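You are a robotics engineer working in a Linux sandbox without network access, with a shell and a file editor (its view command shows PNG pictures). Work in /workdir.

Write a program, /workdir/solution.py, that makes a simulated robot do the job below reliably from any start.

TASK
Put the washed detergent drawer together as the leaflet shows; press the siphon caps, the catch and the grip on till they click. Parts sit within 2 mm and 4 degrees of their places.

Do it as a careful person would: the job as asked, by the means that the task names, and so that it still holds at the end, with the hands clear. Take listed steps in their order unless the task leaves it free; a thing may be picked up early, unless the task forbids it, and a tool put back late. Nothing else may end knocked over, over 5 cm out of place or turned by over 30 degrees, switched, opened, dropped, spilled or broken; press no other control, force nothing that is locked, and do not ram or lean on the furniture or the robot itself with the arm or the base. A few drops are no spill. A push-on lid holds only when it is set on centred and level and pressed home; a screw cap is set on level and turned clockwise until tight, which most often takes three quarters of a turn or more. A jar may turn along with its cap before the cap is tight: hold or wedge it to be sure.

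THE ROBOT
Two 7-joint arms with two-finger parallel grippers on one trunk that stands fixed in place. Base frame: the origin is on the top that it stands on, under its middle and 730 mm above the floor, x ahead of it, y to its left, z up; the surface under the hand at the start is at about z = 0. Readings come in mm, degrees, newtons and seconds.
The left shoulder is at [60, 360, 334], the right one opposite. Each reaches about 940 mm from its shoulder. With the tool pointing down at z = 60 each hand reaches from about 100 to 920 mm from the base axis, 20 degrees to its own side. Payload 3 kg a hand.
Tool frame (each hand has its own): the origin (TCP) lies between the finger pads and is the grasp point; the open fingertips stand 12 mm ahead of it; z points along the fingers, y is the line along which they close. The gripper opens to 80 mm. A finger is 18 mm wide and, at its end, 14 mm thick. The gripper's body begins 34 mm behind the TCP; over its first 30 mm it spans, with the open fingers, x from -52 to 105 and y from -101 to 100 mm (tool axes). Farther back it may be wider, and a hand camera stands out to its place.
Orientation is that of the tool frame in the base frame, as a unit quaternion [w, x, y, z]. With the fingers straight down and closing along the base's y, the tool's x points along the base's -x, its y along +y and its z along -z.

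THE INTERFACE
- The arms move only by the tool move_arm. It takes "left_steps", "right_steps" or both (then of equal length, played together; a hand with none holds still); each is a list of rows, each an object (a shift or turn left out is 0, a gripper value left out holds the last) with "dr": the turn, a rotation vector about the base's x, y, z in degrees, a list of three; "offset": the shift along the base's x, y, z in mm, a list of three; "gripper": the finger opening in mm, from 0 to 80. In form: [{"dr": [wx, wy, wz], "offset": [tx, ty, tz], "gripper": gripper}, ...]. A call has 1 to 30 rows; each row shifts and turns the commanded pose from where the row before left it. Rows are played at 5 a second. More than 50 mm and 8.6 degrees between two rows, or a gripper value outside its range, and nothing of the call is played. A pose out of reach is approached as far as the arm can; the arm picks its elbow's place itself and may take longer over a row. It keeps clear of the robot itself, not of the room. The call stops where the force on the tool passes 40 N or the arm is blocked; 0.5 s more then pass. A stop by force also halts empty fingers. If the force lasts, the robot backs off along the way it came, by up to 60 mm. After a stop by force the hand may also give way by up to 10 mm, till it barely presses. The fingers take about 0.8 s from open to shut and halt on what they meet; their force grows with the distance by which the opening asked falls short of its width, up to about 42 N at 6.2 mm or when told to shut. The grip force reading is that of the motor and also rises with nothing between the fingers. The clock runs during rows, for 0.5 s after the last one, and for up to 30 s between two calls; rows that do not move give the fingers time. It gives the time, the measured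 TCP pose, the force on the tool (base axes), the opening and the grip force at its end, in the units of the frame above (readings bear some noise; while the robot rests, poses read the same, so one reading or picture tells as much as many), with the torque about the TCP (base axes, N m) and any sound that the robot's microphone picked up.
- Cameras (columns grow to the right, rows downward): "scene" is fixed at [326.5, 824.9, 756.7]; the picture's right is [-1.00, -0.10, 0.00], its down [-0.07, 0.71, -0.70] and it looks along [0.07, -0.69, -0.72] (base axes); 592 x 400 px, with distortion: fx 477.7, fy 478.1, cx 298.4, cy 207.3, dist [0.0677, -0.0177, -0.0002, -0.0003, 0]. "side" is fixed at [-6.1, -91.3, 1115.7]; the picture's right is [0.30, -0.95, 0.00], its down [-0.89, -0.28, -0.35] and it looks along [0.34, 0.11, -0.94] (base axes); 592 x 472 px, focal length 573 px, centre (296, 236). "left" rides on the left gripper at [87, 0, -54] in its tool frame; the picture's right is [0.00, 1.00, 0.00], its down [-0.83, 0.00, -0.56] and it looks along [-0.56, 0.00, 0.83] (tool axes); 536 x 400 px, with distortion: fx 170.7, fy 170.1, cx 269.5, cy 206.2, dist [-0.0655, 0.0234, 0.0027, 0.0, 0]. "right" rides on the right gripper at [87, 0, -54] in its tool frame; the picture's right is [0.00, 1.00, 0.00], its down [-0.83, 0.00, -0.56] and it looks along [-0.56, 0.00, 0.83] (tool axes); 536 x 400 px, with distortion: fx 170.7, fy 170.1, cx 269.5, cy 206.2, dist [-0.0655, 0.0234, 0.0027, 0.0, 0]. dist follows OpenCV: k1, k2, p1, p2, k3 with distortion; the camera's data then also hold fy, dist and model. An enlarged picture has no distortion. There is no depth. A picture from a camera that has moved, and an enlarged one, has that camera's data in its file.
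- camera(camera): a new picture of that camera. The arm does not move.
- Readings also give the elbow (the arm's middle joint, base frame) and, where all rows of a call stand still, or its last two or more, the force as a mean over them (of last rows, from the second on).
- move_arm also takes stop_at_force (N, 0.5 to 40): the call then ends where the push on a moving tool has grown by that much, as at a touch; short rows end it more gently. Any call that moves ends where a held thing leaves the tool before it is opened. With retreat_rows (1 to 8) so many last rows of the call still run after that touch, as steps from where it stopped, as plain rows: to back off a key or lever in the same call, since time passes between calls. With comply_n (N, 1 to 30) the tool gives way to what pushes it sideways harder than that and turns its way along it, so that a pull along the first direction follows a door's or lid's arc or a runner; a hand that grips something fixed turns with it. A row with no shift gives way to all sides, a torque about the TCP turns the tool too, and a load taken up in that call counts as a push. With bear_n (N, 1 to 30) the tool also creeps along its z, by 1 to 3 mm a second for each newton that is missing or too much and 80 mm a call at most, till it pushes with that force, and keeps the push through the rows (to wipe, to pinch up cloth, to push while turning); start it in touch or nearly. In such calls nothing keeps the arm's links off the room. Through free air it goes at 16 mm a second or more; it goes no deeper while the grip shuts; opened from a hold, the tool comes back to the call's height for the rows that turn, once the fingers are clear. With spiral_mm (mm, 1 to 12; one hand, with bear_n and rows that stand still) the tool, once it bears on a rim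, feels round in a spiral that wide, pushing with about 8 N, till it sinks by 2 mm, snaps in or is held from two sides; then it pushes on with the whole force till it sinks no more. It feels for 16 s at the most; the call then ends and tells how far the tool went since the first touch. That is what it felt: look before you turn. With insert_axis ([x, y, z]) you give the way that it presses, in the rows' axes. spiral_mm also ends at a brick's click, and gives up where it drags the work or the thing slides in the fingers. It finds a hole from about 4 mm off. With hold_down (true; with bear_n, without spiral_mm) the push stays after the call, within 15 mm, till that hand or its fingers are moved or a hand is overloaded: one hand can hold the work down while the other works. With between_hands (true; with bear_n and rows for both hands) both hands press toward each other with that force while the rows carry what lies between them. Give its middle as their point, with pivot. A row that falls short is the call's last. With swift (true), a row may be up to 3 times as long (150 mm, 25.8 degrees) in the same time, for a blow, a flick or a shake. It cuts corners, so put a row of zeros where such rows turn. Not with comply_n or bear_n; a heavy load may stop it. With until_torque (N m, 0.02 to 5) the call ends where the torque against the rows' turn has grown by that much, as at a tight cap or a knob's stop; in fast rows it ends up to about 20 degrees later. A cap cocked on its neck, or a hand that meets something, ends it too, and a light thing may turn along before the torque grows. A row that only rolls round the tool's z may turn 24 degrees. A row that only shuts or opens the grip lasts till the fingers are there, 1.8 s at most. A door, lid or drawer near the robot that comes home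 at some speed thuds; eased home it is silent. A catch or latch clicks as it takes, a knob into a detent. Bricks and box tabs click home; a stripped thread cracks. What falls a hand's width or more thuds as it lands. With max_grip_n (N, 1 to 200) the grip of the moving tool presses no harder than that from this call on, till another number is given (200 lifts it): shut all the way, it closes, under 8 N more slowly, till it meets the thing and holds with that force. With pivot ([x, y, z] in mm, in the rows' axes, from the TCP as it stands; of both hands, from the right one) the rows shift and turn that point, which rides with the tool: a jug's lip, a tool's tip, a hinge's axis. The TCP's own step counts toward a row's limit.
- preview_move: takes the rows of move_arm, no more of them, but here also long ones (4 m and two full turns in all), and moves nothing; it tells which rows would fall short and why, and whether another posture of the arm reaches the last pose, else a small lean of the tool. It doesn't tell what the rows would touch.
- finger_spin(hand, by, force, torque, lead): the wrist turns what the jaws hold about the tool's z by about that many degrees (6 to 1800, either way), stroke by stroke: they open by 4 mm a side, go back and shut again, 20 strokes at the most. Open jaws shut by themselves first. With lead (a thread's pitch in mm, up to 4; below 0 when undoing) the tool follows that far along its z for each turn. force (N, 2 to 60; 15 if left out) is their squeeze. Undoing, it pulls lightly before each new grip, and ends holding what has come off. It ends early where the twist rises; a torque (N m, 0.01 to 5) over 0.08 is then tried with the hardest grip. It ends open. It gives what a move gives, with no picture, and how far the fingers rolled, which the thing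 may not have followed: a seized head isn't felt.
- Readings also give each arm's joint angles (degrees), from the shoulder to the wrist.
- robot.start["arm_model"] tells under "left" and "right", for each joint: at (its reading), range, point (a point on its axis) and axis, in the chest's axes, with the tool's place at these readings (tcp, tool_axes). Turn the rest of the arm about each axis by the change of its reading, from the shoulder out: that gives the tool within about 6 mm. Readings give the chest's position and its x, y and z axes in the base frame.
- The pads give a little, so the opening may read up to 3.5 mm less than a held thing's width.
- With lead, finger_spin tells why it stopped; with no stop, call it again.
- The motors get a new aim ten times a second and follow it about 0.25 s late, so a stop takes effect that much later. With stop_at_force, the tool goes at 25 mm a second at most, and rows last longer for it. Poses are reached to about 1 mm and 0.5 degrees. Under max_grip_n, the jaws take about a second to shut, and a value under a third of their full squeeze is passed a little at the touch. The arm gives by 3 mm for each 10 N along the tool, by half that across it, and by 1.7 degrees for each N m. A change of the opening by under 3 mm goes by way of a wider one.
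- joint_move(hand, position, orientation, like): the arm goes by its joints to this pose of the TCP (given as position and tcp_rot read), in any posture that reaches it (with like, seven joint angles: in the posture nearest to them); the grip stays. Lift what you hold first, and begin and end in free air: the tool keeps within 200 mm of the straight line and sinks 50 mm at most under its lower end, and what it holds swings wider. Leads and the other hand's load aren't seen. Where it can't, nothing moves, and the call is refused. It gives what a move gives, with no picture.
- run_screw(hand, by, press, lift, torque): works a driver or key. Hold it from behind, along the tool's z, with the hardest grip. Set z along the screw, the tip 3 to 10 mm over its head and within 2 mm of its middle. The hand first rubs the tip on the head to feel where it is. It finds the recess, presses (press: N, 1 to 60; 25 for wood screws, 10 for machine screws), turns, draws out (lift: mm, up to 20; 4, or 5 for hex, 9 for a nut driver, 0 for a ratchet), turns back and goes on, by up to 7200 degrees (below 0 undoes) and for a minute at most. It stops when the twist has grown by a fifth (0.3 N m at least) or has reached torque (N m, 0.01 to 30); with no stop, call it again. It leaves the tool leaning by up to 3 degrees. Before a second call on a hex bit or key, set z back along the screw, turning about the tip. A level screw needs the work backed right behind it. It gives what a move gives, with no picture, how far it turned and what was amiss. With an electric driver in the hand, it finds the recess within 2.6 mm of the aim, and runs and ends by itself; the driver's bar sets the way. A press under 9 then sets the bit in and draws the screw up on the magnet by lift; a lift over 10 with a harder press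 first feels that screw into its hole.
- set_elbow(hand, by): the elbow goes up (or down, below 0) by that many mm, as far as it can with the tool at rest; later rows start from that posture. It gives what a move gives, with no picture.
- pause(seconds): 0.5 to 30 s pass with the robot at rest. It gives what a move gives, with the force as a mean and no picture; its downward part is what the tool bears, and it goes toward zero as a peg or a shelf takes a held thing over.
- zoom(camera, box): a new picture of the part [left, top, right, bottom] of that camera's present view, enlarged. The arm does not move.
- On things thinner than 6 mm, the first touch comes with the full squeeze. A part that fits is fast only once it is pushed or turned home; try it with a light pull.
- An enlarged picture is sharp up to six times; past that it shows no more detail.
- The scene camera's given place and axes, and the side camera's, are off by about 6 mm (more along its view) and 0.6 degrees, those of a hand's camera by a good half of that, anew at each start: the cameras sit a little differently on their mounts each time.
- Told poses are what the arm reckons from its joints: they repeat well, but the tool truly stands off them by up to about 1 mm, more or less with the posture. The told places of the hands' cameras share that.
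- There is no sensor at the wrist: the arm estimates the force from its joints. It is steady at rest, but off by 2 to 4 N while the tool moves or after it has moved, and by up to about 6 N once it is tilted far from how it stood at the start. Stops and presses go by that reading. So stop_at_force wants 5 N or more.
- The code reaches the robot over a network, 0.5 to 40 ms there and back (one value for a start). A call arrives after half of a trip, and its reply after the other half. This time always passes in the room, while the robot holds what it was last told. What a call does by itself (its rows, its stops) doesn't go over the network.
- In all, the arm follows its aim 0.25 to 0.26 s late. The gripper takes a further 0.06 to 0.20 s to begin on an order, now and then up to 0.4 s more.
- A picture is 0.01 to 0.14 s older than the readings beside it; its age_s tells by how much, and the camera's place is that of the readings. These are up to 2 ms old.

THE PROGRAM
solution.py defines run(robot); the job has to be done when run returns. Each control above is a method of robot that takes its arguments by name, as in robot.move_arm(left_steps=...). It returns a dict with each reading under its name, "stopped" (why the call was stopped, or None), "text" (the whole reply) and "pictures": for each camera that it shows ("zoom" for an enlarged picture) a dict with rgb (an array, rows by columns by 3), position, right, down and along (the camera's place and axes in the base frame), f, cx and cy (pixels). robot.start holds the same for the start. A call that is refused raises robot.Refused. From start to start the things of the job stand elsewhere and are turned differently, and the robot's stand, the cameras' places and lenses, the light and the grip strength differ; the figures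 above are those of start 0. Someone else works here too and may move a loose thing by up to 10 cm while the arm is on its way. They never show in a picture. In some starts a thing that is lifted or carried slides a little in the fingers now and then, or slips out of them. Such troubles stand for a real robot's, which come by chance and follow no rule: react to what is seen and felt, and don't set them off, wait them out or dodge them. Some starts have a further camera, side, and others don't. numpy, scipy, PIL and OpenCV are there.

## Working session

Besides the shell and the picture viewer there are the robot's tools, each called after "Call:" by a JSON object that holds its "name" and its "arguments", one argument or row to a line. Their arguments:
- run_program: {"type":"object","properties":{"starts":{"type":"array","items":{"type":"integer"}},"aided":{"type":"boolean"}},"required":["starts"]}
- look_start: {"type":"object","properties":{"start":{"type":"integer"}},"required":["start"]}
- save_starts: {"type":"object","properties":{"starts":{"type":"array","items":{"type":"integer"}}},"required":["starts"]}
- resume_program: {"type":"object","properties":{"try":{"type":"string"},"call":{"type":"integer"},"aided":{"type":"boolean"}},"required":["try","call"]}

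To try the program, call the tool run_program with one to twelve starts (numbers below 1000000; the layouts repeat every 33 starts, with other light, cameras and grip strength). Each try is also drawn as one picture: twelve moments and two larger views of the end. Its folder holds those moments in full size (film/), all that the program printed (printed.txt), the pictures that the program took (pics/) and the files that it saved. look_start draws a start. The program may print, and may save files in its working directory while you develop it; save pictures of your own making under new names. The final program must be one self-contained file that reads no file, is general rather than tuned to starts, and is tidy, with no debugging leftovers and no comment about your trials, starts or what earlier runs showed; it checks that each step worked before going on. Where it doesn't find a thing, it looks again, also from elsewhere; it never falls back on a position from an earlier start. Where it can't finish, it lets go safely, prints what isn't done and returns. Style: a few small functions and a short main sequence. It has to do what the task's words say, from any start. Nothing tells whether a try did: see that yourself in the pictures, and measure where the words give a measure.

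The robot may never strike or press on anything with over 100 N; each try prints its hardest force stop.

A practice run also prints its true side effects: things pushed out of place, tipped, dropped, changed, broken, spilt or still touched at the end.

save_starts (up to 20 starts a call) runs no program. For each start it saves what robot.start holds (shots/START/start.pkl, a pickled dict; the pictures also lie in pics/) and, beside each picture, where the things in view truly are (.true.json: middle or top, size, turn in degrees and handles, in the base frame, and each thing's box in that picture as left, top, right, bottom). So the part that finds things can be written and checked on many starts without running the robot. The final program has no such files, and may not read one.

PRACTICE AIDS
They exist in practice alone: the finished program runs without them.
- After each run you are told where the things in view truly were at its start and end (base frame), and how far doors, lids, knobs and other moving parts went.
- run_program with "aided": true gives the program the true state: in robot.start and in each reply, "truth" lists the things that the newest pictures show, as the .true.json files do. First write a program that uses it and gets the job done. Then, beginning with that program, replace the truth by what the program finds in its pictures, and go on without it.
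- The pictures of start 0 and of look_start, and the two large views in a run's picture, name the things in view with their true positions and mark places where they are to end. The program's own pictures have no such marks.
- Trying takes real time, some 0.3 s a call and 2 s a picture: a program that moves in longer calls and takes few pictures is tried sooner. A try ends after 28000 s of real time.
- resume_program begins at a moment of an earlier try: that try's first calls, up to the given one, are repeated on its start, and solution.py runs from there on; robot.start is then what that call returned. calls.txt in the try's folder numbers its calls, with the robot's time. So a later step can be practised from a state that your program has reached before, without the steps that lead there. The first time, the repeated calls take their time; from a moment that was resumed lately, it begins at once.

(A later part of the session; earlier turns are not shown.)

```bash
cd /workdir && cat src/e_vision.py src/f_finding.py
```

```text
# ---------------------------------------------------------------- seeing

# Ranges of lightness, of red over blue and of green, each in per cent (logarithmic) against the table's colour.
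COLOURS = {'table': [(-60, 40), (-12, 11), (-5, 4)], 'white': [(-10, 130), (17, 48), (-3, 9)],
           'pale': [(22, 120), (-14, 9), (-3, 7)], 'grey': [(-110, 42), (7, 44), (-4, 7)],
           'black': [(-130, 12), (13, 34), (-4, 5)], 'wood': [(-90, 60), (55, 108), (0, 15)],
           'yellow': [(-110, 70), (85, 190), (17, 60)], 'teal': [(-140, 50), (-60, 40), (14, 42)],
           'blue': [(-120, 60), (-100, -19), (-10, 7)], 'green': [(-110, 70), (2, 48), (22, 70)],
           'red': [(-130, 50), (55, 170), (-60, -15)]}
SHADES = np.array([[1 / 3, 1 / 3, 1 / 3], [1, 0, -1], [-1 / 2, 1, -1 / 2]]).T * 100


def camera_pose(picture):
    pose = shift(*picture['position'])
    pose[:3, :3] = Rotation.from_matrix(np.column_stack([picture[k] for k in ('right', 'down', 'along')])).as_matrix()
    return pose


def lens_of(picture):
    return np.array([[picture['f'], 0, picture['cx'] - 0.5],
                     [0, picture.get('fy', picture['f']), picture['cy'] - 0.5], [0, 0, 1]])


class View:
    """A picture from a hand's camera."""

    def __init__(self, arm, picture):
        self.arm, self.lens = arm, lens_of(picture)
        self.tool = camera_pose(picture) @ inv(arm.told_mount)
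        self.robot = np.vstack([placed(np.eye(4), MAST)] + [each.outline(each.joints) for each in arm.bench.arms])
        self.rgb = picture['rgb']
        if 'dist' in picture:
            self.rgb = cv2.undistort(self.rgb, self.lens, np.array(picture['dist'], float))
        self.tones = np.log(cv2.GaussianBlur(self.rgb.astype(np.float32), (0, 0), 0.7) + 12)
        self.size = np.array(self.rgb.shape[1::-1])

    @property
    def camera(self):
        return self.tool @ self.arm.mount

    def pixels(self, points):
        rays = carry(self.lens @ inv(self.camera)[:3], points)
        return rays[..., :2] / rays[..., 2:].clip(1, None)

    def sample(self, image, points):
        pixels = self.pixels(points).astype(np.float32)
        return cv2.remap(image, pixels, None, cv2.INTER_LINEAR, borderMode=cv2.BORDER_REPLICATE)

    def shows(self, points, screens):
        inside = (abs(self.pixels(points) - self.size / 2) < self.size / 2 - 4).all(1)
        inside[inside] = ~screened(points[inside], self.camera[:3, 3], np.vstack([self.robot, screens]))
        return inside

    @cached_property
    def shades(self):
        """Lightness, red over blue and green of each pixel, against the blue table around it."""
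        shades = (self.tones @ SHADES).astype(np.float32)
        table = abs(shades[..., 1] - np.percentile(shades[..., 1], 10) - 2) < 10
        shades -= np.median(shades[table], 0)
        nearby = cv2.GaussianBlur(np.dstack([shades * table[..., None], table]), (0, 0), 45)
        return shades - nearby[..., :3] / (nearby[..., 3:] + 0.03)

    def likeness(self, colours):
        ranges = [np.transpose(COLOURS[colour]) for colour in colours]
        depths = [(np.minimum(self.shades - low, high - self.shades) / (16, 5, 4)).min(2) for low, high in ranges]
        return (0.5 + np.max(depths, 0)).clip(0, 1)

    def clear_part(self, screens, area):
        """For each pixel, whether it looks down into the area, past the robot and the screens."""
        columns, rows = self.size // 5
        pixels = box(np.linspace(0, self.size[0], columns), np.linspace(0, self.size[1], rows), (1,))
        rays, eye = pixels @ (self.camera[:3, :3] @ inv(self.lens)).T, self.camera[:3, 3]
        points = eye + rays * (14 - eye[Z]) / rays[:, Z:].clip(None, -0.1)
        clear = self.shows(points, screens) & ((area[0] < points[:, :2]) & (points[:, :2] < area[1])).all(1)
        return cv2.resize(clear.reshape(columns, rows).T.astype(np.float32), self.size) > 0.99


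def grid(area, height, spacing=5):
    return np.mgrid[area[0][X]:area[1][X]:spacing, area[0][Y]:area[1][Y]:spacing, height:height + 1].T[0].astype(float)


def colour_vote(colours, views, screens, area):
    """A function that tells for points what share of the views shows one of these colours there."""
    clear = [view.clear_part(screens + 6 * np.isin(range(16), (3, 4, 5)), area) for view in views]
    maps = [np.dstack([view.likeness(colours) * part, part]).astype(np.float32) for view, part in zip(views, clear)]

    def vote(points):
        total = sum(view.sample(image, points) for view, image in zip(views, maps))
        return (total[..., 0] + 0.1) / (total[..., 1] + 0.5)
    return vote


def candidates(thing, vote, area, rests):
    """A few distinct poses at which the thing would fill a patch of its colour, each with its merit."""
    random, shape = np.random.default_rng(0), thing.shape
    inside, around = shape.probes(random)

    def merit(poses):
        filled, spilt = ((vote(p @ poses[:, :3, :3].swapaxes(1, 2) + poses[:, None, :3, 3]) ** 2).mean(1) for p in (inside, around))
        return filled - spilt

    found = []
    for rest in rests:
        middle = carry(rest, shape.middle)
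        places = grid(area, middle[Z])
        odds = vote(places).ravel().astype(float) ** 5
        spots = np.column_stack([random.choice(places.reshape(-1, 3), 3000, p=odds / odds.sum())[:, :2], random.uniform(0, 360, 3000)])
        for keep, scatter in ((100, 0.2), (50, 0.12), (25, 0.08), (12, 0.05), (8, 0.03), (6, 0.02), (6, 0.01), (3, 0)):
            poses = turn(Z, spots[:, 2])
            poses[:, :2, 3], poses[:, Z, 3] = spots[:, :2], middle[Z]
            poses = poses @ shift(*-middle) @ rest
            merits, best = merit(poses), []
            for i in np.argsort(-merits):
                if len(best) < keep and (norm(spots[best, :2] - spots[i, :2], axis=1) > 3 * shape.size.max() / (keep + 5)).all():
                    best.append(i)
            jitter = random.normal(0, scatter, (800 // len(best), len(best), 3)) * (shape.size.max() / 2, shape.size.max() / 2, 200)
            jitter[0] = 0
            spots = (spots[best] + jitter).reshape(-1, 3)
        found += zip(merits[best], poses[best])
    return sorted(found, key=COST, reverse=True)


STRIDES = np.arange(-24, 25)


def edge_evidence(thing, pose, view, screens, reach):
    eye = view.camera[:3, 3]
    points, ways = thing.shape.edges(carry(inv(pose), eye))
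    points, ways = carry(pose, points), ways @ pose[:3, :3].T
    shown = view.shows(points, screens)
    if not shown.any():
        return np.zeros((0, 6)), np.zeros((0, len(STRIDES)))
    points, ways = points[shown], ways[shown]
    across = unit(np.cross(ways, points - eye))
    stride = np.maximum(reach / STRIDES[-1], 0.4 * (points - eye) @ view.camera[:3, Z] / view.lens[0, 0])[:, None]
    lines = points[:, None] + (across * stride)[:, None] * STRIDES[:, None]
    tones = np.mean([view.sample(view.tones, lines + (k * ways * stride)[:, None]) for k in (-6, -3, 0, 3, 6)], 0)
    slope = (gaussian_filter1d(tones, 1, axis=1, order=1, mode='nearest') ** 2).sum(2)
    peaks = (slope == maximum_filter1d(slope, 3)) * 1.4 * slope / (slope + 2 * gaussian_filter1d(slope, 8) + 0.02 ** 2)
    return np.hstack([across, np.radians(np.cross(points - pose[:3, 3], across))]) / stride, peaks


def fit(thing, guess, views, screens, leeway, reaches=(16, 6, 2.5, 1.5), axes=np.eye(4)):
    """The pose at which the thing's edges best match the views, and how well (0 to 1). The leeway is how far the
    guess may be off along and about the axes; each round looks as far as its reach to both sides of every edge."""
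    pose, random, frame = guess, np.random.default_rng(0), np.kron(np.eye(2), axes[:3, :3]) / leeway
    prior = frame @ frame.T
    for reach in reaches:
        effect, peaks = map(np.vstack, zip(*[edge_evidence(thing, pose, view, screens, reach) for view in views]))
        if len(peaks) < 20:
            return guess, 0
        spread = gaussian_filter1d(peaks, 2, axis=1) * 5
        spread[:, [0, -1]] = 0
        drift, step = step_between(guess, pose), np.zeros(6)
        scatter = inv(effect.T @ effect / len(effect) / 6 ** 2 + prior)
        for _ in range(8):
            steps = random.multivariate_normal(step, scatter, 400)
            places = (effect @ steps.T + len(STRIDES) / 2).astype(int).clip(0, len(STRIDES) - 1)
            merit = np.take_along_axis(spread, places, 1).mean(0) - 0.004 * norm((steps + drift) @ frame, axis=1) ** 2
            best = steps[merit.argsort()[-30:]]
            step, scatter = best.mean(0), np.cov(best.T) * 1.2
        step = best[-1]
        for width in (2, 2, 2, 1.5, 1.5, 1.5):
            near = peaks * np.exp(-0.5 * ((STRIDES - (effect @ step)[:, None]) / width) ** 2) / len(peaks)
            step = np.linalg.solve(effect.T @ (effect * near.sum(1)[:, None]) + 0.1 * prior,
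                                   effect.T @ near @ STRIDES - 0.1 * prior @ drift)
        pose = nudged(pose, step)
    weights = (unit(effect[:, :3]) @ turn(Z, np.arange(0, 180, 5))[:, :3, X].T) ** 4
    return pose, len(peaks) * (near.max(1).mean() + (near.max(1) @ weights / weights.sum(0)).min()) / 2


# ---------------------------------------------------------------- finding the things

GOOD_MATCH, FAIR_MATCH = 0.27, 0.2


def survey(bench):
    """Takes fresh wide views of the whole table."""
    bench.views = []
    for arm, side in zip(bench.arms, (1, -1)):
        for x, y, yaw in ((330, 340, 0), (240, 130, 20), (400, 60, 50), (560, 330, 165)):
            tool = turn(Z, -side * yaw) @ DOWN @ turn(Y, 15)
            tool = shift(*(x, side * y, 480) - (tool @ arm.mount)[:3, 3]) @ tool
            joints = arm.reach([tool], bench.obstacles())[1]
            if joints is not None and not arm.load:
                arm.go(joints)
                bench.views.append(arm.picture())


def measure_table(bench):
    everywhere = np.array([(-300, -1100), (1000, 1100)])
    places = grid(everywhere, 0, 10)
    table = colour_vote(['table'], bench.views, bench.things(), everywhere)(places) > 0.6
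    xs, ys = places[0, table.sum(0) > 35, X], places[table.sum(1) > 25, 0, Y]
    bench.area = np.array([(xs.min(), ys.min()), (xs.max(), ys.max())])


def share_over(bench, support, points):
    if support not in bench.poses:
        return 0
    return (abs(carry(inv(bench.poses[support]), points) - support.shape.middle) < support.shape.size / 2)[:, :2].all(1).mean()


def fit_at_rest(bench, thing, guess, views, reaches):
    """Fits a thing that lies on the table, on the rack or in the drawer body."""
    points = carry(guess, thing.shape.marks[:, 0])
    on_rack, in_body = (share_over(bench, support, points) * (thing in STEPS) for support in (RACK, BODY))
    laid, slip = thing.shape.laid(guess, 6 * on_rack), max(3, reaches[0] / 2)
    if tilt_of(laid) < 1 and on_rack in (0, 1) and in_body < 0.3 and guess[Z, 3] < 20:
        return fit(thing, laid, views, bench.screens(thing, laid), (slip, slip, slip / 5, 0.4, 0.4, 6), reaches)
    if in_body < 0.3 and tilt_of(guess @ inv(laid)) > 6:
        guess = laid
    return fit(thing, guess, views, bench.things(thing), (slip, slip, 3, 3, 3, 6), reaches)


def variants(thing, pose):
    """The poses that a rough look may have taken for this one."""
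    undersides = thing.shape.undersides[:None if thing in STEPS else 1]
    poses = [pose @ flip for flip in thing.shape.lookalikes]
    return [p for p in poses if (undersides @ p[Z, :3]).min() < -0.8] or [pose]


def best_variant(bench, thing, pose, views, reaches):
    results = [fit_at_rest(bench, thing, variant, views, reaches) for variant in variants(thing, pose)]
    return max(results, key=lambda result: result[1] * credit(result[0]))


def credit(pose):
    return 1 if tilt_of(pose) < 20 else 0.85


def search(bench, thing, fallen):
    """Rough poses of the thing in the wide views, likeliest first."""
    rests, found = {}, []
    for pose in [np.eye(4), turn(X, 90), turn(Y, 90), turn(X, 150)][:None if fallen else 1]:
        rest = thing.shape.laid(pose)
        rests.setdefault(round(carry(rest, thing.shape.corners)[:, Z].max() / 8), rest)
    whole = [thing] + bench.fitted * (thing is BODY)
    vote = colour_vote({part.colour for part in whole}, bench.views, bench.things(RACK, *whole), bench.area)
    options = candidates(thing, vote, bench.area, rests.values())
    for merit, guess in options[:5]:
        if merit >= 0.4 * abs(options[0][0]):
            pose, match = best_variant(bench, thing, guess, bench.views, (max(16, thing.shape.size.max() / 5), 16))
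            found.append((-merit * match, pose))
    return [pose for _, pose in sorted(found, key=COST)]


def look_at(points, arms, used=(), wide=False):
    """A view of the corners of a box, from another side than the used views."""
    options = [(cost, joints, arm) for arm in arms for cost, joints in islice(arm.viewpoints(points, used), 0, 20, 5)]
    for _, joints, arm in sorted(options, key=COST):
        with suppress(NoWay):
            arm.go(joints)
            return arm.picture(None if wide else points)
    raise Failed('no camera gets a view')


def inspect(bench, thing, guess):
    """Looks closely where the thing is supposed to be, till it is clear how it lies. Tells whether it is there."""
    views, pose, reaches = [], guess, (max(16, thing.shape.size.max() / 6), 16, 6, 2.5, 1.5)
    while len(views) < 4:
        views.append(look_at(carry(pose, thing.shape.bounds), bench.free_arms(), views))
        options = variants(thing, best_variant(bench, thing, pose, views[-1:], reaches)[0])
        matches = np.array([[fit_at_rest(bench, thing, p, [view], (6, 2.5, 1.5))[1] for view in views] for p in options])
        totals = matches.sum(1) * [credit(p) for p in options]
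        pose, best, rivals = options[totals.argmax()], matches[totals.argmax()], np.sort(totals)[:-1]
        if best[-1] > GOOD_MATCH and totals.max() - rivals.max(initial=GOOD_MATCH) > 0.12:
            break
        if best.max() < GOOD_MATCH:
            pose = guess
            if len(views) >= 2:
                return False
    bench.note(thing, pose)
    bench.rough.discard(thing)
    return True


def calibrate(arm):
    """Finds how the camera truly sits on the hand, from views of the drawer body from three sides.
    Tells whether the views agree."""
    bench, views = arm.bench, []
    while len(views) < 3:
        views.append(look_at(carry(bench.poses[BODY], BODY.shape.bounds), [arm], views))
    fits = [fit(BODY, bench.poses[BODY], [view], bench.things(BODY), (8, 8, 5, 0.6, 0.6, 4)) for view in views]
    if min(match for _, match in fits) < GOOD_MATCH:
        return False
    seen = [carry(inv(view.camera) @ pose, BODY.shape.bounds) for view, (pose, _) in zip(views, fits)]

    def unpack(x):
        return arm.told_mount @ nudged(np.eye(4), x[:6]), shift(*x[6:8]) @ turn(Z, x[8])

    def misfit(x):
        mount, body = unpack(x)
        errors = [carry(view.tool @ mount, corners) - carry(body, BODY.shape.bounds) for view, corners in zip(views, seen)]
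        return np.append(errors, x[:6] / (4, 4, 4, 0.5, 0.5, 0.5))

    body = fits[0][0]
    best = least_squares(misfit, [*np.zeros(6), *body[:2, 3], np.degrees(np.arctan2(body[Y, X], body[X, X]))])
    if abs(best.fun).max() > 3:
        return False
    arm.mount, bench.poses[BODY] = unpack(best.x)
    bench.rough.discard(BODY)
    return True


def look_around(bench, pose):
    """Takes fresh wide views of the table around a pose."""
    bench.views = []
    while len(bench.views) < 4:
        region = box((-110, 110), (-110, 110), (0, 40)) + [*pose[:2, 3], 0]
        bench.views.append(look_at(region, bench.free_arms(), bench.views, wide=True))


def locate(bench, thing):
    """Finds the thing exactly: where it was last seen, or else around there, or else anywhere on the table."""
    if inspect(bench, thing, bench.poses[thing]):
        return
    for look in (partial(look_around, pose=bench.poses[thing]), survey):
        look(bench)
        if any(inspect(bench, thing, guess) for guess in search(bench, thing, thing in STEPS)[:4]):
            return
    raise Failed(f'the {thing.name} was not found')


def spot(bench, things):
    """Notes roughly where these things are in the wide views."""
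    for thing in things:
        for _ in range(3):
            if poses := search(bench, thing, thing is LONG):
                bench.note(thing, poses[0])
                bench.rough.add(thing)
                break
            survey(bench)
        else:
            raise Failed(f'the {thing.name} was not found')


def take_stock(bench):
    for arm in bench.arms:
        arm.slide(shift(-40, 0, 60) @ arm.tool, 40)
    survey(bench)
    measure_table(bench)
    spot(bench, (LEAFLET, BODY))
    for arm in reversed(bench.arms):
        if not any(calibrate(arm) or locate(bench, BODY) for _ in range(4)):
            raise Failed('the drawer body could not be measured')
    bench.note(LEAFLET, fit_at_rest(bench, LEAFLET, bench.poses[LEAFLET], bench.views, (16, 8))[0])
    spot(bench, (RACK, GREEN_CAP, BLUE_CAP, SHORT, GATE, COVER, CATCH, PANEL, GRIP, LONG))
    inspect(bench, RACK, bench.poses[RACK])
```

```bash
cd /workdir && cat src/g_planning.py src/h_handling.py
```

```text
# ---------------------------------------------------------------- planning the moves

PICK_SLACK, RELEASE_SLACK, HOVER = 16, 10, 60
NO_PLAN = (np.inf, None)


def cheapest(plans, enough):
    """The cheapest of the first few plans that can be carried out. A plan is a cost and what to do."""
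    return min(islice((plan for plan in plans if plan[0] < np.inf), enough), key=COST, default=NO_PLAN)


@cache
def grasps(thing):
    """All the ways to hold a thing."""
    found = {}
    for (point, closing, width, back), flip, lean in product(thing.pinches, (0, 180), range(0, 360, 15)):
        tool, approach = shift(*point), ACROSS if closing @ UP else -UP
        tool[:3, :3] = np.column_stack([np.cross(closing, approach), closing, approach])
        tool = tool @ turn(Z, flip) @ turn(Y, lean) @ shift(z=-back)
        if gap(placed(tool[None], PALM + finger_blocks(width + 3)), placed(np.eye(4), thing.shape.blocks)) > 0.3:
            unsteadiness = norm((point - thing.shape.middle)[:2]) / 40 + back / 7
            for pose in inv(turn(Z, thing.alike) @ tool):
                found.setdefault(tuple(pose.round(3).ravel()), Grasp(thing, pose, width, unsteadiness))
    return list(found.values())


def handy(bench, options, pose, slack_):
    """The grasps that leave the hand room with their thing at this pose, each with its awkwardness, best first."""
    if not options:
        return []
    tools = pose @ inv([grasp.pose for grasp in options])
    hands = np.array([placed(tool, PALM + finger_blocks(min(80, grasp.width + slack_))) for tool, grasp in zip(tools, options)])
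    obstacles = bench.obstacles(options[0].thing)
    free = gap(hands, obstacles[1:], 12)
    costs = (180 - tilt_of(tools)) / 10 + (12 - free) ** 2 / 40 + [grasp.unsteadiness for grasp in options]
    return [(costs[i], options[i]) for i in np.argsort(costs) if free[i] > 1 and gap(hands[i:i + 1], obstacles[:1]) > 0.5]


def lift_height(bench, thing, pose):
    """How far the thing has to rise from a pose to be clear of what is around it."""
    heights = np.arange(0, 90, 2)
    lifted = placed(np.array([shift(z=height) @ pose for height in heights]), thing.shape.blocks)
    return heights[gap(lifted, bench.obstacles(thing, LEAFLET)) < 6].max(initial=0) + 2


def reach_to_pick(arm, grasp, pose):
    tool = pose @ inv(grasp.pose)
    stroke = [tool @ shift(z=-HOVER), tool @ shift(z=-HOVER / 2), shift(z=30) @ tool, tool]
    return arm.reach(stroke, arm.bench.obstacles(grasp.thing), min(80, grasp.width + PICK_SLACK))


def reach_to_put(arm, grasp, pose):
    bench, thing = arm.bench, grasp.thing
    others = np.vstack([bench.obstacles(thing, BODY, *bench.fitted)[1:], arm.neighbours(), placed(arm.shoulder, FOOT)])
    if not (room := handy(bench, [grasp], pose, RELEASE_SLACK)) or gap(placed(pose[None], thing.shape.blocks), others) < 3:
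        return NO_PLAN
    tool, height = pose @ inv(grasp.pose), lift_height(bench, thing, pose) + 25
    cost, joints = arm.reach([shift(z=height) @ tool, shift(z=height / 2) @ tool, tool], bench.obstacles(thing),
                             min(80, grasp.width + RELEASE_SLACK))
    return cost + room[0][0], joints


def via_seat(arm, grasp):
    """Plans to put a held thing into its seat."""
    def plan(seat):
        cost, joints = reach_to_put(arm, grasp, arm.bench.poses[BODY] @ seat)
        return cost, partial(insert, arm, joints, seat)
    return cheapest(map(plan, grasp.thing.seat @ turn(Z, grasp.thing.alike)), 6) if grasp.tries < 3 else NO_PLAN


def seating_grasps(bench, thing, limit=np.inf):
    """The arms and grasps with which the thing can be put into its seat, at a cost under the limit."""
    seat = bench.poses[BODY] @ thing.seat
    options = product(handy(bench, grasps(thing), seat, RELEASE_SLACK), bench.arms)
    return ((arm, grasp) for (_, grasp), arm in options if reach_to_put(arm, grasp, seat)[0] < limit)


def free_spots(bench, thing):
    """A few places on the table with much room around them, best first."""
    places, spots = grid([(200, -500), (650, 500)], 0, 25).reshape(-1, 3), []
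    others = np.vstack([bench.obstacles(thing)[1:], *[arm.neighbours() for arm in bench.arms]])
    room = gap(placed(np.eye(4), [ball(*place, 0) for place in places])[:, None], others, 170)
    for place in places[np.argsort(norm(places - (400, 0, 0), axis=1) / 5 - room)]:
        if len(spots) < 6 and all(norm(place - other) > 100 for other in spots):
            spots.append(place)
    return spots


def via_table(bench, thing, for_seat=True, tilt=20):
    """A planner to set a held thing down, as near upright as the hand allows, where it can be taken for its seat."""
    takers = list(islice(seating_grasps(bench, thing), 10))

    def convenient(pose):
        return not for_seat or any(handy(bench, [grasp], pose, PICK_SLACK + 10) and reach_to_pick(arm, grasp, pose)[0] < 6
                                   for arm, grasp in takers)

    poses = [shift(*place) @ turn(Z, yaw) for place in free_spots(bench, thing) for yaw in range(0, 360, 45)]
    roomy = gap(placed(np.array(poses), thing.shape.blocks), bench.obstacles(thing)[1:]) > 20
    poses = list(islice((pose for pose, fits in zip(poses, roomy) if fits and convenient(pose)), 16))

    def plans(arm, grasp):
        tips = [inv(grasp.pose) @ turn(Y, angle) @ grasp.pose for angle in sorted(range(-175, 180, 5), key=abs)]
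        tips = (thing.shape.lowered(tip) for tip in tips if tilt_of(tip) < tilt)
        tip = next((tip for tip in tips if handy(bench, [grasp], poses[0] @ tip, RELEASE_SLACK)), None) if poses else None
        for pose in poses if tip is not None else []:
            cost, joints = reach_to_put(arm, grasp, pose @ tip)
            yield cost + tilt_of(tip) / 2, partial(set_down, arm, joints, pose @ tip)
    return lambda arm, grasp: cheapest(plans(arm, grasp), 3)


def via_other_hand(bench, thing):
    """A planner to pass a held thing to the other hand, in a grasp that suits its seat."""
    takers = list(seating_grasps(bench, thing))
    places = [shift(*(place + (400, 0, 0)) / 2 + height * UP) for place in free_spots(bench, thing)[:2] for height in (180, 260)]
    spins = np.tile(np.eye(4), (3000, 1, 1))
    spins[:, :3, :3] = Rotation.random(len(spins), 0).as_matrix()
    wrist = [ball(0, 0, -132, 47), ball(0, 0, -187, 48)]

    def meetings(arm, given, taken):
        inward = unit(-arm.shoulder[:3, 3] * (0, 1, 1))
        poses = spins @ shift(*-thing.shape.middle)
        ease = (poses @ inv(given.pose))[:, :3, Z] @ inward + (poses @ inv(taken.pose))[:, :3, Z] @ (inward * (1, -1, 1))
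        for place, pose in product(places, poses[np.argsort(-ease)[:20:4]]):
            tool, other = place @ pose @ inv(given.pose), place @ pose @ inv(taken.pose)
            cost, joints = arm.reach([tool, tool @ shift(z=-HOVER)], bench.obstacles(thing), given.width + RELEASE_SLACK)
            if cost < np.inf and gap(placed(place @ pose[None], thing.shape.blocks), bench.obstacles(thing)) > 25:
                more, theirs = arm.other.reach([other @ shift(z=-HOVER), other],
                                               np.vstack([bench.obstacles(thing), arm.outline(joints)]), taken.width + PICK_SLACK)
                yield cost + more + taken.unsteadiness, partial(hand_over, arm, joints, taken, theirs)

    def plans(arm, given):
        hand = placed(inv(given.pose), wrist + PALM + finger_blocks(given.width + RELEASE_SLACK))
        for taker, taken in takers:
            if taker is not arm and gap(placed(inv(taken.pose)[None], wrist + PALM + finger_blocks(taken.width + PICK_SLACK)), hand) > 12:
                yield cheapest(meetings(arm, given, taken), 3)
    return lambda arm, grasp: cheapest(plans(arm, grasp), 2)


def planners(bench, thing):
    """The ways on for a thing once it is held, from the plainest to the last resort."""
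    yield via_seat
    yield via_table(bench, thing)
    yield via_other_hand(bench, thing)
    yield via_table(bench, thing, tilt=120)


def plan_pick(bench, thing, onward):
    """Plans to pick a thing up so that one of the onward planners can go on with it."""
    pose = bench.poses[thing]
    options = list(product(handy(bench, grasps(thing), pose, PICK_SLACK), bench.arms))
    reach = cache(lambda arm, grasp: reach_to_pick(arm, grasp, pose))
    for planner in onward if any(reach(arm, grasp)[0] < np.inf for (_, grasp), arm in options) else []:
        plans = ((cost + reach(arm, grasp)[0] + planner(arm, grasp)[0], partial(pick, arm, reach(arm, grasp)[1], grasp))
                 for (cost, grasp), arm in options if reach(arm, grasp)[0] < np.inf)
        if action := cheapest(plans, 24 if planner is via_seat else 6)[1]:
            return action


def plan_clearing(bench, thing):
    """Plans to pick up another part that stands in the way of this one."""
    for other in (part for part in STEPS if part is not thing and part not in bench.fitted):
        with bench.supposing():
            del bench.poses[other]
            helps = plan_pick(bench, thing, planners(bench, thing))
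        if helps:
            locate(bench, other)
            if action := plan_pick(bench, other, [via_table(bench, other, for_seat=False)]):
                return action


def plan_drag(bench, suits):
    """Plans the least shift of the drawer body after which the test suits holds."""
    pose, middle = bench.poses[BODY], shift(*BODY.shape.middle)
    others = np.vstack([bench.obstacles(BODY, *bench.fitted)[1:], *[arm.neighbours() for arm in bench.arms]])
    steps = {(*(turn(Z, way)[:2, X] * far).round(), 0, 0, 0, spin)
             for way, far, spin in product(range(0, 360, 30), (0, 20, 40), (0, -12, 12, -24, 24))}
    for step in sorted(steps, key=norm):
        path = np.array([nudged(pose @ middle, np.multiply(step, share)) @ inv(middle) for share in np.linspace(0, 1, 5)])
        room = gap(placed(path, BODY.shape.blocks), others, 6)
        with bench.supposing():
            bench.note(BODY, path[-1])
            if room.min() < room[0] or not suits():
                continue

        def plan(arm, grasp):
            first, last = path[[0, -1]] @ inv(grasp.pose)
            cost, joints = arm.reach([shift(z=HOVER) @ first, first, shift(z=HOVER) @ last, last],
                                     bench.obstacles(BODY, *bench.fitted), 20)
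            return cost + grasp.unsteadiness, partial(drag_body, arm, joints, grasp, last @ inv(first))

        fitted = bench.things(*set(bench.poses) - {BODY, *bench.fitted})
        upright = [grasp for _, grasp in handy(bench, grasps(BODY), pose, PICK_SLACK) if tilt_of(grasp.pose) > 160
                   and gap(placed(pose @ inv(grasp.pose)[None], PALM + finger_blocks(20)), fitted) > 2]
        if action := cheapest((plan(arm, grasp) for grasp in upright for arm in bench.arms), 12)[1]:
            return action


def can_seat(bench, things, limit=np.inf):
    return all(any(seating_grasps(bench, thing, limit)) for thing in things)


# ---------------------------------------------------------------- handling the things

def approach(arm, goal, distances, back=UP):
    """Goes to a pose by stages, each of which makes up for the lag of the one before."""
    for distance in distances:
        if arm.slide(shift(*back * distance) @ goal, 5, stop_at_force=12)['stopped']:
            raise Blocked(f'the {arm.name} hand met something')


def grab(arm, joints, grasp):
    """Takes a last look at the thing from this posture, and closes the fingers on it."""
    bench, thing = arm.bench, grasp.thing
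    arm.go(joints)
    guess = bench.poses[thing]
    views, reaches = [arm.picture(carry(guess, thing.shape.bounds))], (8, 3, 1.5, 1)
    pose, match = (fit(thing, guess, views, bench.things(thing), (2, 2, 2, 1, 1, 1), reaches) if arm.other.load
                   else fit_at_rest(bench, thing, guess, views, reaches))
    if match < FAIR_MATCH:
        raise Failed(f'the {thing.name} is not where it was')
    bench.note(thing, pose)
    goal = pose @ inv(grasp.pose)
    arm.open(grasp.width + PICK_SLACK)
    try:
        approach(arm, goal, (30, 12, 0), -goal[:3, Z])
        arm.open(0)
        if not max(1, grasp.width - 4) < arm.opening < grasp.width + 2.5:
            raise Failed(f'the fingers missed the {thing.name}')
    except Failed:
        release(arm, grasp.width + PICK_SLACK)
        raise
    arm.load = replace(grasp, pose=inv(arm.tool) @ pose)


def release(arm, width=None):
    arm.load = None
    arm.open(width or arm.opening + RELEASE_SLACK)
    arm.play(arm.rows(arm.tool @ shift(z=-HOVER), 15) + [{'gripper': 80}])


def pick(arm, joints, grasp):
    grab(arm, joints, grasp)
    height = lift_height(arm.bench, arm.held, arm.bench.poses[arm.held]) + 25
    arm.slide(shift(z=height) @ arm.tool, 10)


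def set_down(arm, joints, pose):
    arm.go(joints)
    arm.slide(shift(z=-4) @ pose @ inv(arm.load.pose), 2, stop_at_force=6)
    release(arm)


def hand_over(arm, joints, grasp, other_joints):
    bench, thing = arm.bench, arm.held
    arm.go(joints)
    arm.load.tries += 1
    bench.note(thing, observe(arm))
    grab(arm.other, other_joints, grasp)
    release(arm)


def drag_body(arm, joints, grasp, move):
    try:
        grab(arm, joints, grasp)
        arm.slide(move @ arm.tool, 4, stop_at_force=20)
        release(arm)
    finally:
        locate(arm.bench, BODY)


def observe(arm):
    """The pose of what the arm holds, as the other hand's camera sees it."""
    bench, thing, views = arm.bench, arm.held, []
    while len(views) < 3:
        views.append(look_at(carry(bench.poses[thing], thing.shape.bounds), [arm.other], views))
        pose, match = fit(thing, bench.poses[thing], views[-1:], bench.things(thing), (6, 3, 6, 1, 6, 1),
                          (20, 8, 3, 1.5, 1), arm.tool)
        if match > GOOD_MATCH:
            return pose
    raise Failed(f'the {thing.name} is not held as it should be')


def see_body(arm):
    """The drawer body's pose as this hand's camera sees it from where it is."""
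    bench = arm.bench
    view = arm.picture(carry(bench.poses[BODY], BODY.shape.bounds))
    pose, match = fit_at_rest(bench, BODY, bench.poses[BODY], [view], (10, 4, 2, 1.5))
    if match < GOOD_MATCH:
        locate(bench, BODY)
        raise Failed('the drawer body is not where it was')
    bench.note(BODY, pose)
    return pose


def aim(arm, seat):
    """Measures the held thing and the drawer body together; gives the tool pose that has the thing in its seat."""
    bench, grasp, thing = arm.bench, arm.load, arm.held
    from_aside = grasp.width < 6 or grasp.tries > 1     # a hand's own camera sees a thin plate only edge on
    if from_aside:
        seen = observe(arm)
        seen = inv(see_body(arm.other)) @ seen
        arm.other.go(arm.REST)
    body = see_body(arm)
    guess = body @ seen if from_aside else arm.tool @ grasp.pose
    view = arm.picture(carry(guess, thing.shape.bounds))
    leeway = (0.7, 1, 0.7, 0.5, 0.3, 0.5) if from_aside else (2, 1, 1, 0.5, 1.5, 0.5)
    held, match = fit(thing, guess, [view], bench.things(thing), leeway, (6, 2.5, 1.5, 1), view.tool)
    if match < (FAIR_MATCH if from_aside else GOOD_MATCH):
        raise Failed(f'the {thing.name} has moved in the fingers')
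    grasp.pose = inv(view.tool) @ held
    return body @ seat @ inv(grasp.pose)


def feel_around(arm, radius):
    """Bears down lightly while the held thing circles and twists a little, so that it finds its way in."""
    phase = np.linspace(0, 1, 30)
    swell = np.minimum(phase / 0.9, (1 - phase) / 0.1)
    path = np.column_stack([radius * swell * np.cos(20 * phase), radius * swell * np.sin(20 * phase),
                            radius / 3 * np.sin(10 * np.pi * phase)])
    rows = [{'offset': [x, y, 0], 'dr': [0, 0, twist]} for x, y, twist in np.diff(path, axis=0).tolist()]
    arm.play(rows, bear_n=6, insert_axis=[0, 0, -1])


def press_home(arm, home, depth):
    """Lowers the held thing into a seat of this depth, till the tool is at its home pose or the thing clicks."""
    thing, clicks = arm.held, arm.bench.clicks

    def left():
        return (arm.tool - home)[Z, 3]

    near = max(depth / 7, 4.5 if thing.clicks else 2.2)
    for radius in (0, 2, 3, 4):
        if radius:
            feel_around(arm, radius)
        arm.slide(shift(z=-left() - 6) @ arm.tool, 2, stop_at_force=8)
        if left() < near and arm.bench.clicks == clicks:
            arm.slide(shift(z=-16) @ arm.tool, 1, stop_at_force=35 if thing.clicks else 14)
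        if arm.bench.clicks > clicks or left() < near and not thing.clicks:
            return
    if left() > near:
        raise Failed(f'the {thing.name} did not go in')


def looks_seated(bench, thing):
    views, corners = [], thing.shape.bounds
    for _ in range(4):
        with suppress(Failed):
            views.append(look_at(carry(bench.poses[thing], corners), bench.arms, views))
            see_body(views[-1].arm)
            seat = bench.poses[thing]
            pose, match = fit(thing, seat, views[-1:], bench.things(thing), (0.5, 0.5, 3, 1, 1, 0.5), (6, 2.5, 1.5))
            if match > GOOD_MATCH and abs(carry(pose, corners) - carry(seat, corners)).max() < (1 if thing.clicks else 2):
                return True
    return False


def insert(arm, joints, seat):
    bench, thing, clicks = arm.bench, arm.held, arm.bench.clicks
    arm.go(joints)
    arm.load.tries += 1
    home, depth = aim(arm, seat), lift_height(bench, thing, bench.poses[BODY] @ seat)
    try:
        approach(arm, home, depth + np.array([13, 4, -3]))
        press_home(arm, home, depth)
    except Failed:
        arm.slide(shift(z=depth + 25 - (arm.tool - home)[Z, 3]) @ arm.tool, 5)
        raise
    release(arm)
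    bench.note(thing, bench.poses[BODY] @ seat)
    bench.fitted.append(thing)
    if not (thing.clicks and bench.clicks > clicks or looks_seated(bench, thing)):
        bench.fitted.remove(thing)
        raise Failed(f'the {thing.name} does not sit right')


def next_move(bench, thing):
    """What to do next to get the thing into its seat."""
    for arm in bench.arms:
        if arm.load:
            onward = planners(bench, thing) if arm.load.thing is thing else []
            for planner in chain(onward, (via_table(bench, arm.load.thing, False, tilt) for tilt in (20, 181))):
                if action := planner(arm, arm.load)[1]:
                    return action
            raise Failed(f'there is no place for the {arm.load.thing.name}')
    if not can_seat(bench, [thing], 9):
        to_do = STEPS[STEPS.index(thing):]
        if action := plan_drag(bench, lambda: can_seat(bench, to_do, 7)) or plan_drag(bench, lambda: can_seat(bench, [thing], 7)):
            return action
    locate(bench, thing)
    action = (plan_pick(bench, thing, planners(bench, thing)) or plan_clearing(bench, thing)
              or plan_drag(bench, lambda: plan_pick(bench, thing, planners(bench, thing))))
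    if not action:
        raise Failed(f'no hand gets at the {thing.name} or its seat')
    return action


def assemble(bench, thing):
    trouble = f'the {thing.name} could not be brought to its seat'
    for _ in range(20):
        try:
            next_move(bench, thing)()
        except Failed as why:
            trouble = why
            if isinstance(why, Blocked):
                survey(bench)
                spot(bench, [part for part in STEPS if part not in bench.fitted + [arm.held for arm in bench.arms]])
                locate(bench, BODY)
        if thing in bench.fitted:
            return
    raise Failed(trouble)


def withdraw(bench):
    """Sets down what is still held, and takes the hands away."""
    for arm in bench.arms:
        with suppress(Failed):
            if arm.load and (action := via_table(bench, arm.held, False, 181)(arm, arm.load)[1]):
                action()
    for arm in bench.arms:
        with suppress(Failed):
            arm.go(arm.REST)


def run(robot):
    bench = Bench(robot)
    try:
        take_stock(bench)
        for thing in STEPS:
            assemble(bench, thing)
    except (Failed, robot.Refused) as why:
        print(f'Stopped: {why}. Not fitted:', ', '.join(thing.name for thing in STEPS if thing not in bench.fitted))
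    withdraw(bench)
```

```bash
cd /workdir && cat src/x_debug.py build.sh ed.py lg.sh rl.py t_plan.py t_map.py; ls runs; df -h . | tail -1
```

```text
# ================================================================ practice only
import pickle, sys, time, traceback, re
np.set_printoptions(suppress=True, precision=1, linewidth=200)
_D = dict(views=[], fits=[], marks=[]); _LOG = open('log.txt', 'w'); _B = []
def _log(*a):
    print('%4d %5.0f' % (_D.get('n', 0), _B[0].readings['t'] if _B else 0), *a, file=_LOG, flush=True)
def _p(pose): return f"{pose[:3,3]} yaw {np.degrees(np.arctan2(pose[1,0],pose[0,0])):.1f} tilt {np.degrees(np.arccos(min(1,abs(pose[2,2])))):.1f}"
class _Robot:
    def __init__(s, r): s.r = r; s.start = r.start; s.Refused = r.Refused; s.seen = {}
    def __getattr__(s, name):
        def f(**k):
            _D['n'] = _D.get('n', 0) + 1; who = sys._getframe(1)
            while who.f_code.co_name in ('call', 'play', 'slide', 'open', 'swing'): who = who.f_back
            try: r = getattr(s.r, name)(**k)
            except s.Refused as e: _log('REFUSED', name, e); raise
            for t in r.get('truth') or []:
                key = t['name'], tuple(t['centre']), t['yaw'], t['tilt']
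                if key not in s.seen: s.seen[key] = 1; _log('   truth', *key)
            if name in ('move_arm', 'joint_move', 'pause'):
                h = k.get('hand') or ('left' if 'left_steps' in k else 'right'); rows = k.get(h + '_steps', [])
                extra = [l for l in r['text'].splitlines() if l.strip() and not re.match(r'(t:|left_|right_|chest|truth|left joints|right joints)', l)]
                _log('  ', who.f_code.co_name, h[0], name[:5], len(rows) or '', np.sum([x.get('offset', [0, 0, 0]) for x in rows], 0) if rows else '',
                     {a: b for a, b in k.items() if a not in ('hand', 'position', 'orientation', 'like', h + '_steps')} or '', '->', r[h + '_position'], 'F', r[h + '_ft_force'], 'w', r[h + '_grip_width'], ' '.join(extra)[:260])
            return r
        return f
_view = View.__init__
def _init(s, arm, picture):
    _view(s, arm, picture); s.index = len(_D['views']); _B[:] = [arm.bench]
    _D['views'].append(dict(jpg=cv2.imencode('.jpg', s.rgb, [1, 96, cv2.IMWRITE_JPEG_SAMPLING_FACTOR, cv2.IMWRITE_JPEG_SAMPLING_FACTOR_444])[1], lens=s.lens, tool=s.tool, robot=s.robot, arm=arm.name, mount=arm.mount, n=_D['n'], wide='dist' in picture,
                            poses={t.name: p for t, p in arm.bench.poses.items()}))
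View.__init__ = _init
_fit = fit
def fit(thing, guess, views, screens, *a, **k):
    pose, match = _fit(thing, guess, views, screens, *a, **k)
    if len(views) == 1:
        _log('   fit', len(_D['fits']), 'view', views[0].index, thing.name, 'match %.2f' % match, 'moved', step_between(guess, pose), _p(pose))
        _D['fits'].append(dict(view=views[0].index, thing=thing.name, guess=guess, pose=pose, match=match, screens=screens, a=a, k=k))
    return pose, match
def _traced(name):
    f = globals()[name]
    def g(*a, **k):
        label = ' '.join([name] + [x.name for x in a if isinstance(x, (Thing, Arm))]); _log('>', label); t = time.process_time()
        if _B:
            b = _B[0]; _D['marks'].append(dict(label=label, n=_D['n'], poses={t.name: p for t, p in b.poses.items()}, fitted=[t.name for t in b.fitted], area=b.area, views=[v.index for v in b.views],
                readings={k: v for k, v in b.readings.items() if k.startswith(('left', 'right'))}, arms=[(x.mount, x.load and (x.held.name, x.load.pose, x.load.width, x.load.unsteadiness, x.load.tries), x.bias) for x in b.arms]))
        try: out = f(*a, **k)
        except Failed as e:
            _log('< FAILED', label, ':', e)
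            if not hasattr(e, 'told'): print(_D['n'], e); e.told = 1
            raise
        if name == 'press_home': _log('   left over', step_between(a[1], a[0].tool))
        _log('<', label, 'cpu %.0f' % (time.process_time() - t), _p(out[0]) if name == 'search' and out else out if isinstance(out, (bool, float, np.bool_)) else ''); return out
    globals()[name] = g
for _n in 'survey look_around search inspect calibrate next_move pick insert looks_seated assemble hand_over set_down drag_body press_home observe'.split():
    if _n in globals(): _traced(_n)
_run = run
def run(robot):
    t = time.time()
    try: _run(_Robot(robot))
    except Exception: print(traceback.format_exc()[-500:]); _log(traceback.format_exc())
    finally:
        _D['start'] = robot.start; pickle.dump(_D, open('log.pkl', 'wb')); print('real %.0f cpu %.0f' % (time.time() - t, time.process_time()))
#!/bin/sh
# build.sh -> final program; build.sh debug -> with the practice log
cd /workdir; cat src/[a-h]_*.py $( [ "$1" = debug ] && echo src/x_debug.py ) > solution.py; python3 -m py_compile solution.py && wc -l solution.py
import re
def sub(f,a,b,n=1):
    f='/workdir/src/'+[x for x in __import__('os').listdir('/workdir/src') if x.startswith(f+'_')][0]
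    s=open(f).read(); assert a in s,(f,a); open(f,'w').write(s.replace(a,b,n))
def redef(f,name,new):
    """replace a def (top level or method) by new text"""
    f='/workdir/src/'+[x for x in __import__('os').listdir('/workdir/src') if x.startswith(f+'_')][0]
    L=open(f).read().split('\n'); i=[k for k,l in enumerate(L) if re.match(r' {0,4}def %s\('%name,l)]; assert len(i)==1,(name,i); i=i[0]
    ind=len(L[i])-len(L[i].lstrip()); j=i+1
    while j<len(L) and (not L[j].strip() or len(L[j])-len(L[j].lstrip())>ind): j+=1
    while not L[j-1].strip(): j-=1
    if not new:
        while j<len(L)-1 and not L[j].strip(): j+=1
    L[i:j]=new.strip('\n').split('\n') if new else []; open(f,'w').write('\n'.join(L))
#!/bin/sh
# lg.sh START from to [pattern to drop]
f=$(ls -d /workdir/runs/*_start$1 | tail -1)/log.txt
awk -v a=$2 -v b=$3 '$1>=a && $1<=b' $f | grep -v -E "${4:-XXXX}" | sed -e 's/stopped in row \([0-9]*\) ([a-z]* hand): the force on the tool changed.*/TOUCH r\1/' -e "s/'stop_at_force': /f/" -e 's/  */ /g' -e 's/move_ //' | cut -c1-${5:-190}
"""run logs: python3 rl.py RUN cols scale f12 v7 ... (f = fit overlay, v = plain view, w = view with all believed poses); RUN:f12 for other runs"""
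from ds import *
class Stub: pass
_C={}
def runlog(r):
    if r not in _C: _C[r]=pickle.load(open(glob.glob(f'/workdir/runs/*{r}/log.pkl' if 'start' in r else f'/workdir/runs/*_start{r}/log.pkl') and sorted(glob.glob(f'/workdir/runs/*{r}/log.pkl' if 'start' in r else f'/workdir/runs/*_start{r}/log.pkl'))[-1],'rb'))
    return _C[r]
def view(D,i):
    d=D['views'][i]; v=View.__new__(View); v.arm=Stub(); v.arm.mount=d['mount']; v.arm.name=d['arm']; v.lens,v.tool,v.robot=d['lens'],d['tool'],d['robot']
    v.rgb=cv2.imdecode(d['jpg'],1); v.tones=np.log(cv2.GaussianBlur(v.rgb.astype(np.float32),(0,0),0.7)+12); v.size=np.array(v.rgb.shape[1::-1]); v.poses={BY[k]:p for k,p in d['poses'].items()}; return v
def bench_at(D,k):
    m=D['marks'][k] if isinstance(k,int) else [m for m in D['marks'] if k in m['label']][-1]; r=R(); r.start=D['start']; b=Bench(r); b.readings.update(m['readings'])
    b.poses={BY[n]:p for n,p in m['poses'].items()}; b.fitted=[BY[n] for n in m['fitted']]; b.area=m['area']; b.views=[view(D,i) for i in m['views']]
    for a,(mt,ld,h) in zip(b.arms,m['arms']): a.mount,a.load,a.bias=mt,ld and Grasp(BY[ld[0]],*ld[1:]),h
    for v in b.views: v.arm=b.arms[v.arm.name=='right']
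    return b
if __name__=='__main__':
    ims=[]
    for a in sys.argv[4:]:
        r,a=a.split(':') if ':' in a else (sys.argv[1],a); D=runlog(r); i=int(a[1:])
        if a[0]=='f': f=D['fits'][i]; ims.append(draw(view(D,f['view']),[(BY[f['thing']],f['pose'])],1,f['screens'],f"{r} {a} {f['match']:.2f}"))
        else: v=view(D,i); ims.append(draw(v,v.poses.items() if a[0]=='w' else [],1,None,f'{r} {a}'))
    mont(ims,'pics/m.png',int(sys.argv[2]),float(sys.argv[3]))
from ds import *
import ds,tr
def world(n):
    r=R(); r.start=tr.start(n); b=Bench(r); T=true_poses(tr.truth(n))
    if RACK not in T: T[RACK]=shift(348,525)
    for th in T:
        if th not in (LONG,SHORT,GATE): T[th]=th.shape.lowered(T[th])
    b.rough=set(T)-{BODY,RACK}; b.poses=dict(T); b.area=T[RACK][:2,3]+[(-408,-1015),(432,365)]
    for a in b.arms: setj(a,a.REST)
    return b,T
def setj(a,j):
    t=link_poses(a.shoulder,j)[-1]; a.bench.readings.update({a.name+'_joint angles':j*a.signs,a.name+'_position':t[:3,3],a.name+'_tcp_rot':np.roll(Rotation.from_matrix(t[:3,:3]).as_quat(),1)})
OUT=[]
def go(a,j):
    if not a.other.load: setj(a.other,a.REST)
    try: a.route(j)
    except Failed: OUT.append('NOROUTE')
    setj(a,j)
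def pick(a,j,g):
    go(a,j); p=a.bench.poses.pop(g.thing); a.load=replace(g); a.bench.readings[a.name+'_grip_width']=g.width; OUT.append('%s%.0f'%(a.name[0],180-tilt_of(p@inv(g.pose))))
def drop(a,p): a.bench.poses[a.load.thing]=p; a.load=None; a.bench.readings[a.name+'_grip_width']=80
def insert(a,j,seat): go(a,j); a.bench.fitted.append(a.load.thing); drop(a,a.bench.poses[BODY]@seat)
def set_down(a,j,p): go(a,j); OUT.append('down(%s %.0f,%.0f t%.0f)'%(a.load.thing.name[-5:],*p[:2,3],tilt_of(p))); drop(a,a.load.thing.shape.laid(p))
def hand_over(a,j,g,k): go(a,j); go(a.other,k); a.other.load=replace(g); OUT.append('over(%.0f,%.0f)'%(inv(a.load.pose)[0,3],inv(g.pose)[0,3])); a.load=None
def drag_body(a,j,g,d): go(a,j); p=a.bench.poses[BODY]; OUT.append('drag%s'%step_between(p,d@p)[[0,1,5]].round()); a.bench.note(BODY,d@p)
for f in (pick,insert,set_down,hand_over,drag_body): setattr(ds,f.__name__,f)
ds.locate=lambda b,t:b.rough.discard(t)
def simulate(b,steps):
    line=''
    for th in steps:
        OUT.clear()
        if th in b.poses:
            for k in range(10):
                if th in b.fitted: break
                try: ds.next_move(b,th)()
                except Failed as e: OUT.append('NONE'); break
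        if th not in b.fitted: OUT.append('!'); b.poses[th]=b.poses[BODY]@th.seat; b.fitted.append(th); b.arms[0].load=b.arms[1].load=None
        line+=' | '+(th.name.split()[-1][:3]+' ' if len(OUT)>1 else '')+' '.join(OUT)
    return line
if __name__=='__main__':
  for n in map(int,sys.argv[1:]):
    b,T=world(n); t=time.time(); print(n,simulate(b,STEPS),'%.0fs'%(time.time()-t),flush=True)
from t_plan import *
COL={'white':(255,255,255),'grey':(150,150,150),'yellow':(0,220,220),'teal':(160,160,0),'blue':(255,80,0),'green':(0,200,0),'pale':(255,210,170),'red':(0,0,255),'black':(0,0,0),'wood':(40,100,160)}
def top(b,text='',s=0.42,extra=()):
    im=np.full((int(900*s),int(1200*s),3),90,np.uint8); px=lambda p:((np.column_stack([620-p[:,1],800-p[:,0]])*s)*16).astype(np.int32)
    def poly(p,c,fill=True):
        h=cv2.convexHull(px(p)); (cv2.fillConvexPoly(im,h,c,16,4) if fill else cv2.polylines(im,[h],True,c,1,16,4))
    for bl in [placed(np.eye(4),MAST[:2])]+[placed(a.shoulder,FOOT) for a in b.arms]:
        for r in bl: poly(np.vstack([rod(*(r[:2]+np.array(q)*r[3:5]),r[6]+.1,(0,0)) for q in product(SIDES,SIDES)]),(120,110,130))
    for th,p in sorted(b.poses.items(),key=lambda o:o[0] is not RACK):
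        for sd in th.shape.solids: poly(carry(p,sd),COL[th.colour],th not in(BODY,LEAFLET))
    for th,p in extra:
        for sd in th.shape.solids: poly(carry(p,sd),(255,0,255),False)
    cv2.putText(im,text,(3,16),0,.55,(0,255,255),1); return im
if __name__=='__main__': mont([top(world(n)[0],str(n)) for n in map(int,sys.argv[1:])],'pics/m.png',4)
003_start0
004_start9
005_start12
005_start27
006_start12
007_start9
008_start35
008_start37
008_start42
008_start44
008_start50
008_start52
008_start57
008_start59
008_start63
008_start65
009_start24
009_start39
009_start40
009_start47
010_start25
010_start34
010_start39
010_start40
010_start46
010_start47
/dev/vda        252G  2.5G   79G   3% /
```

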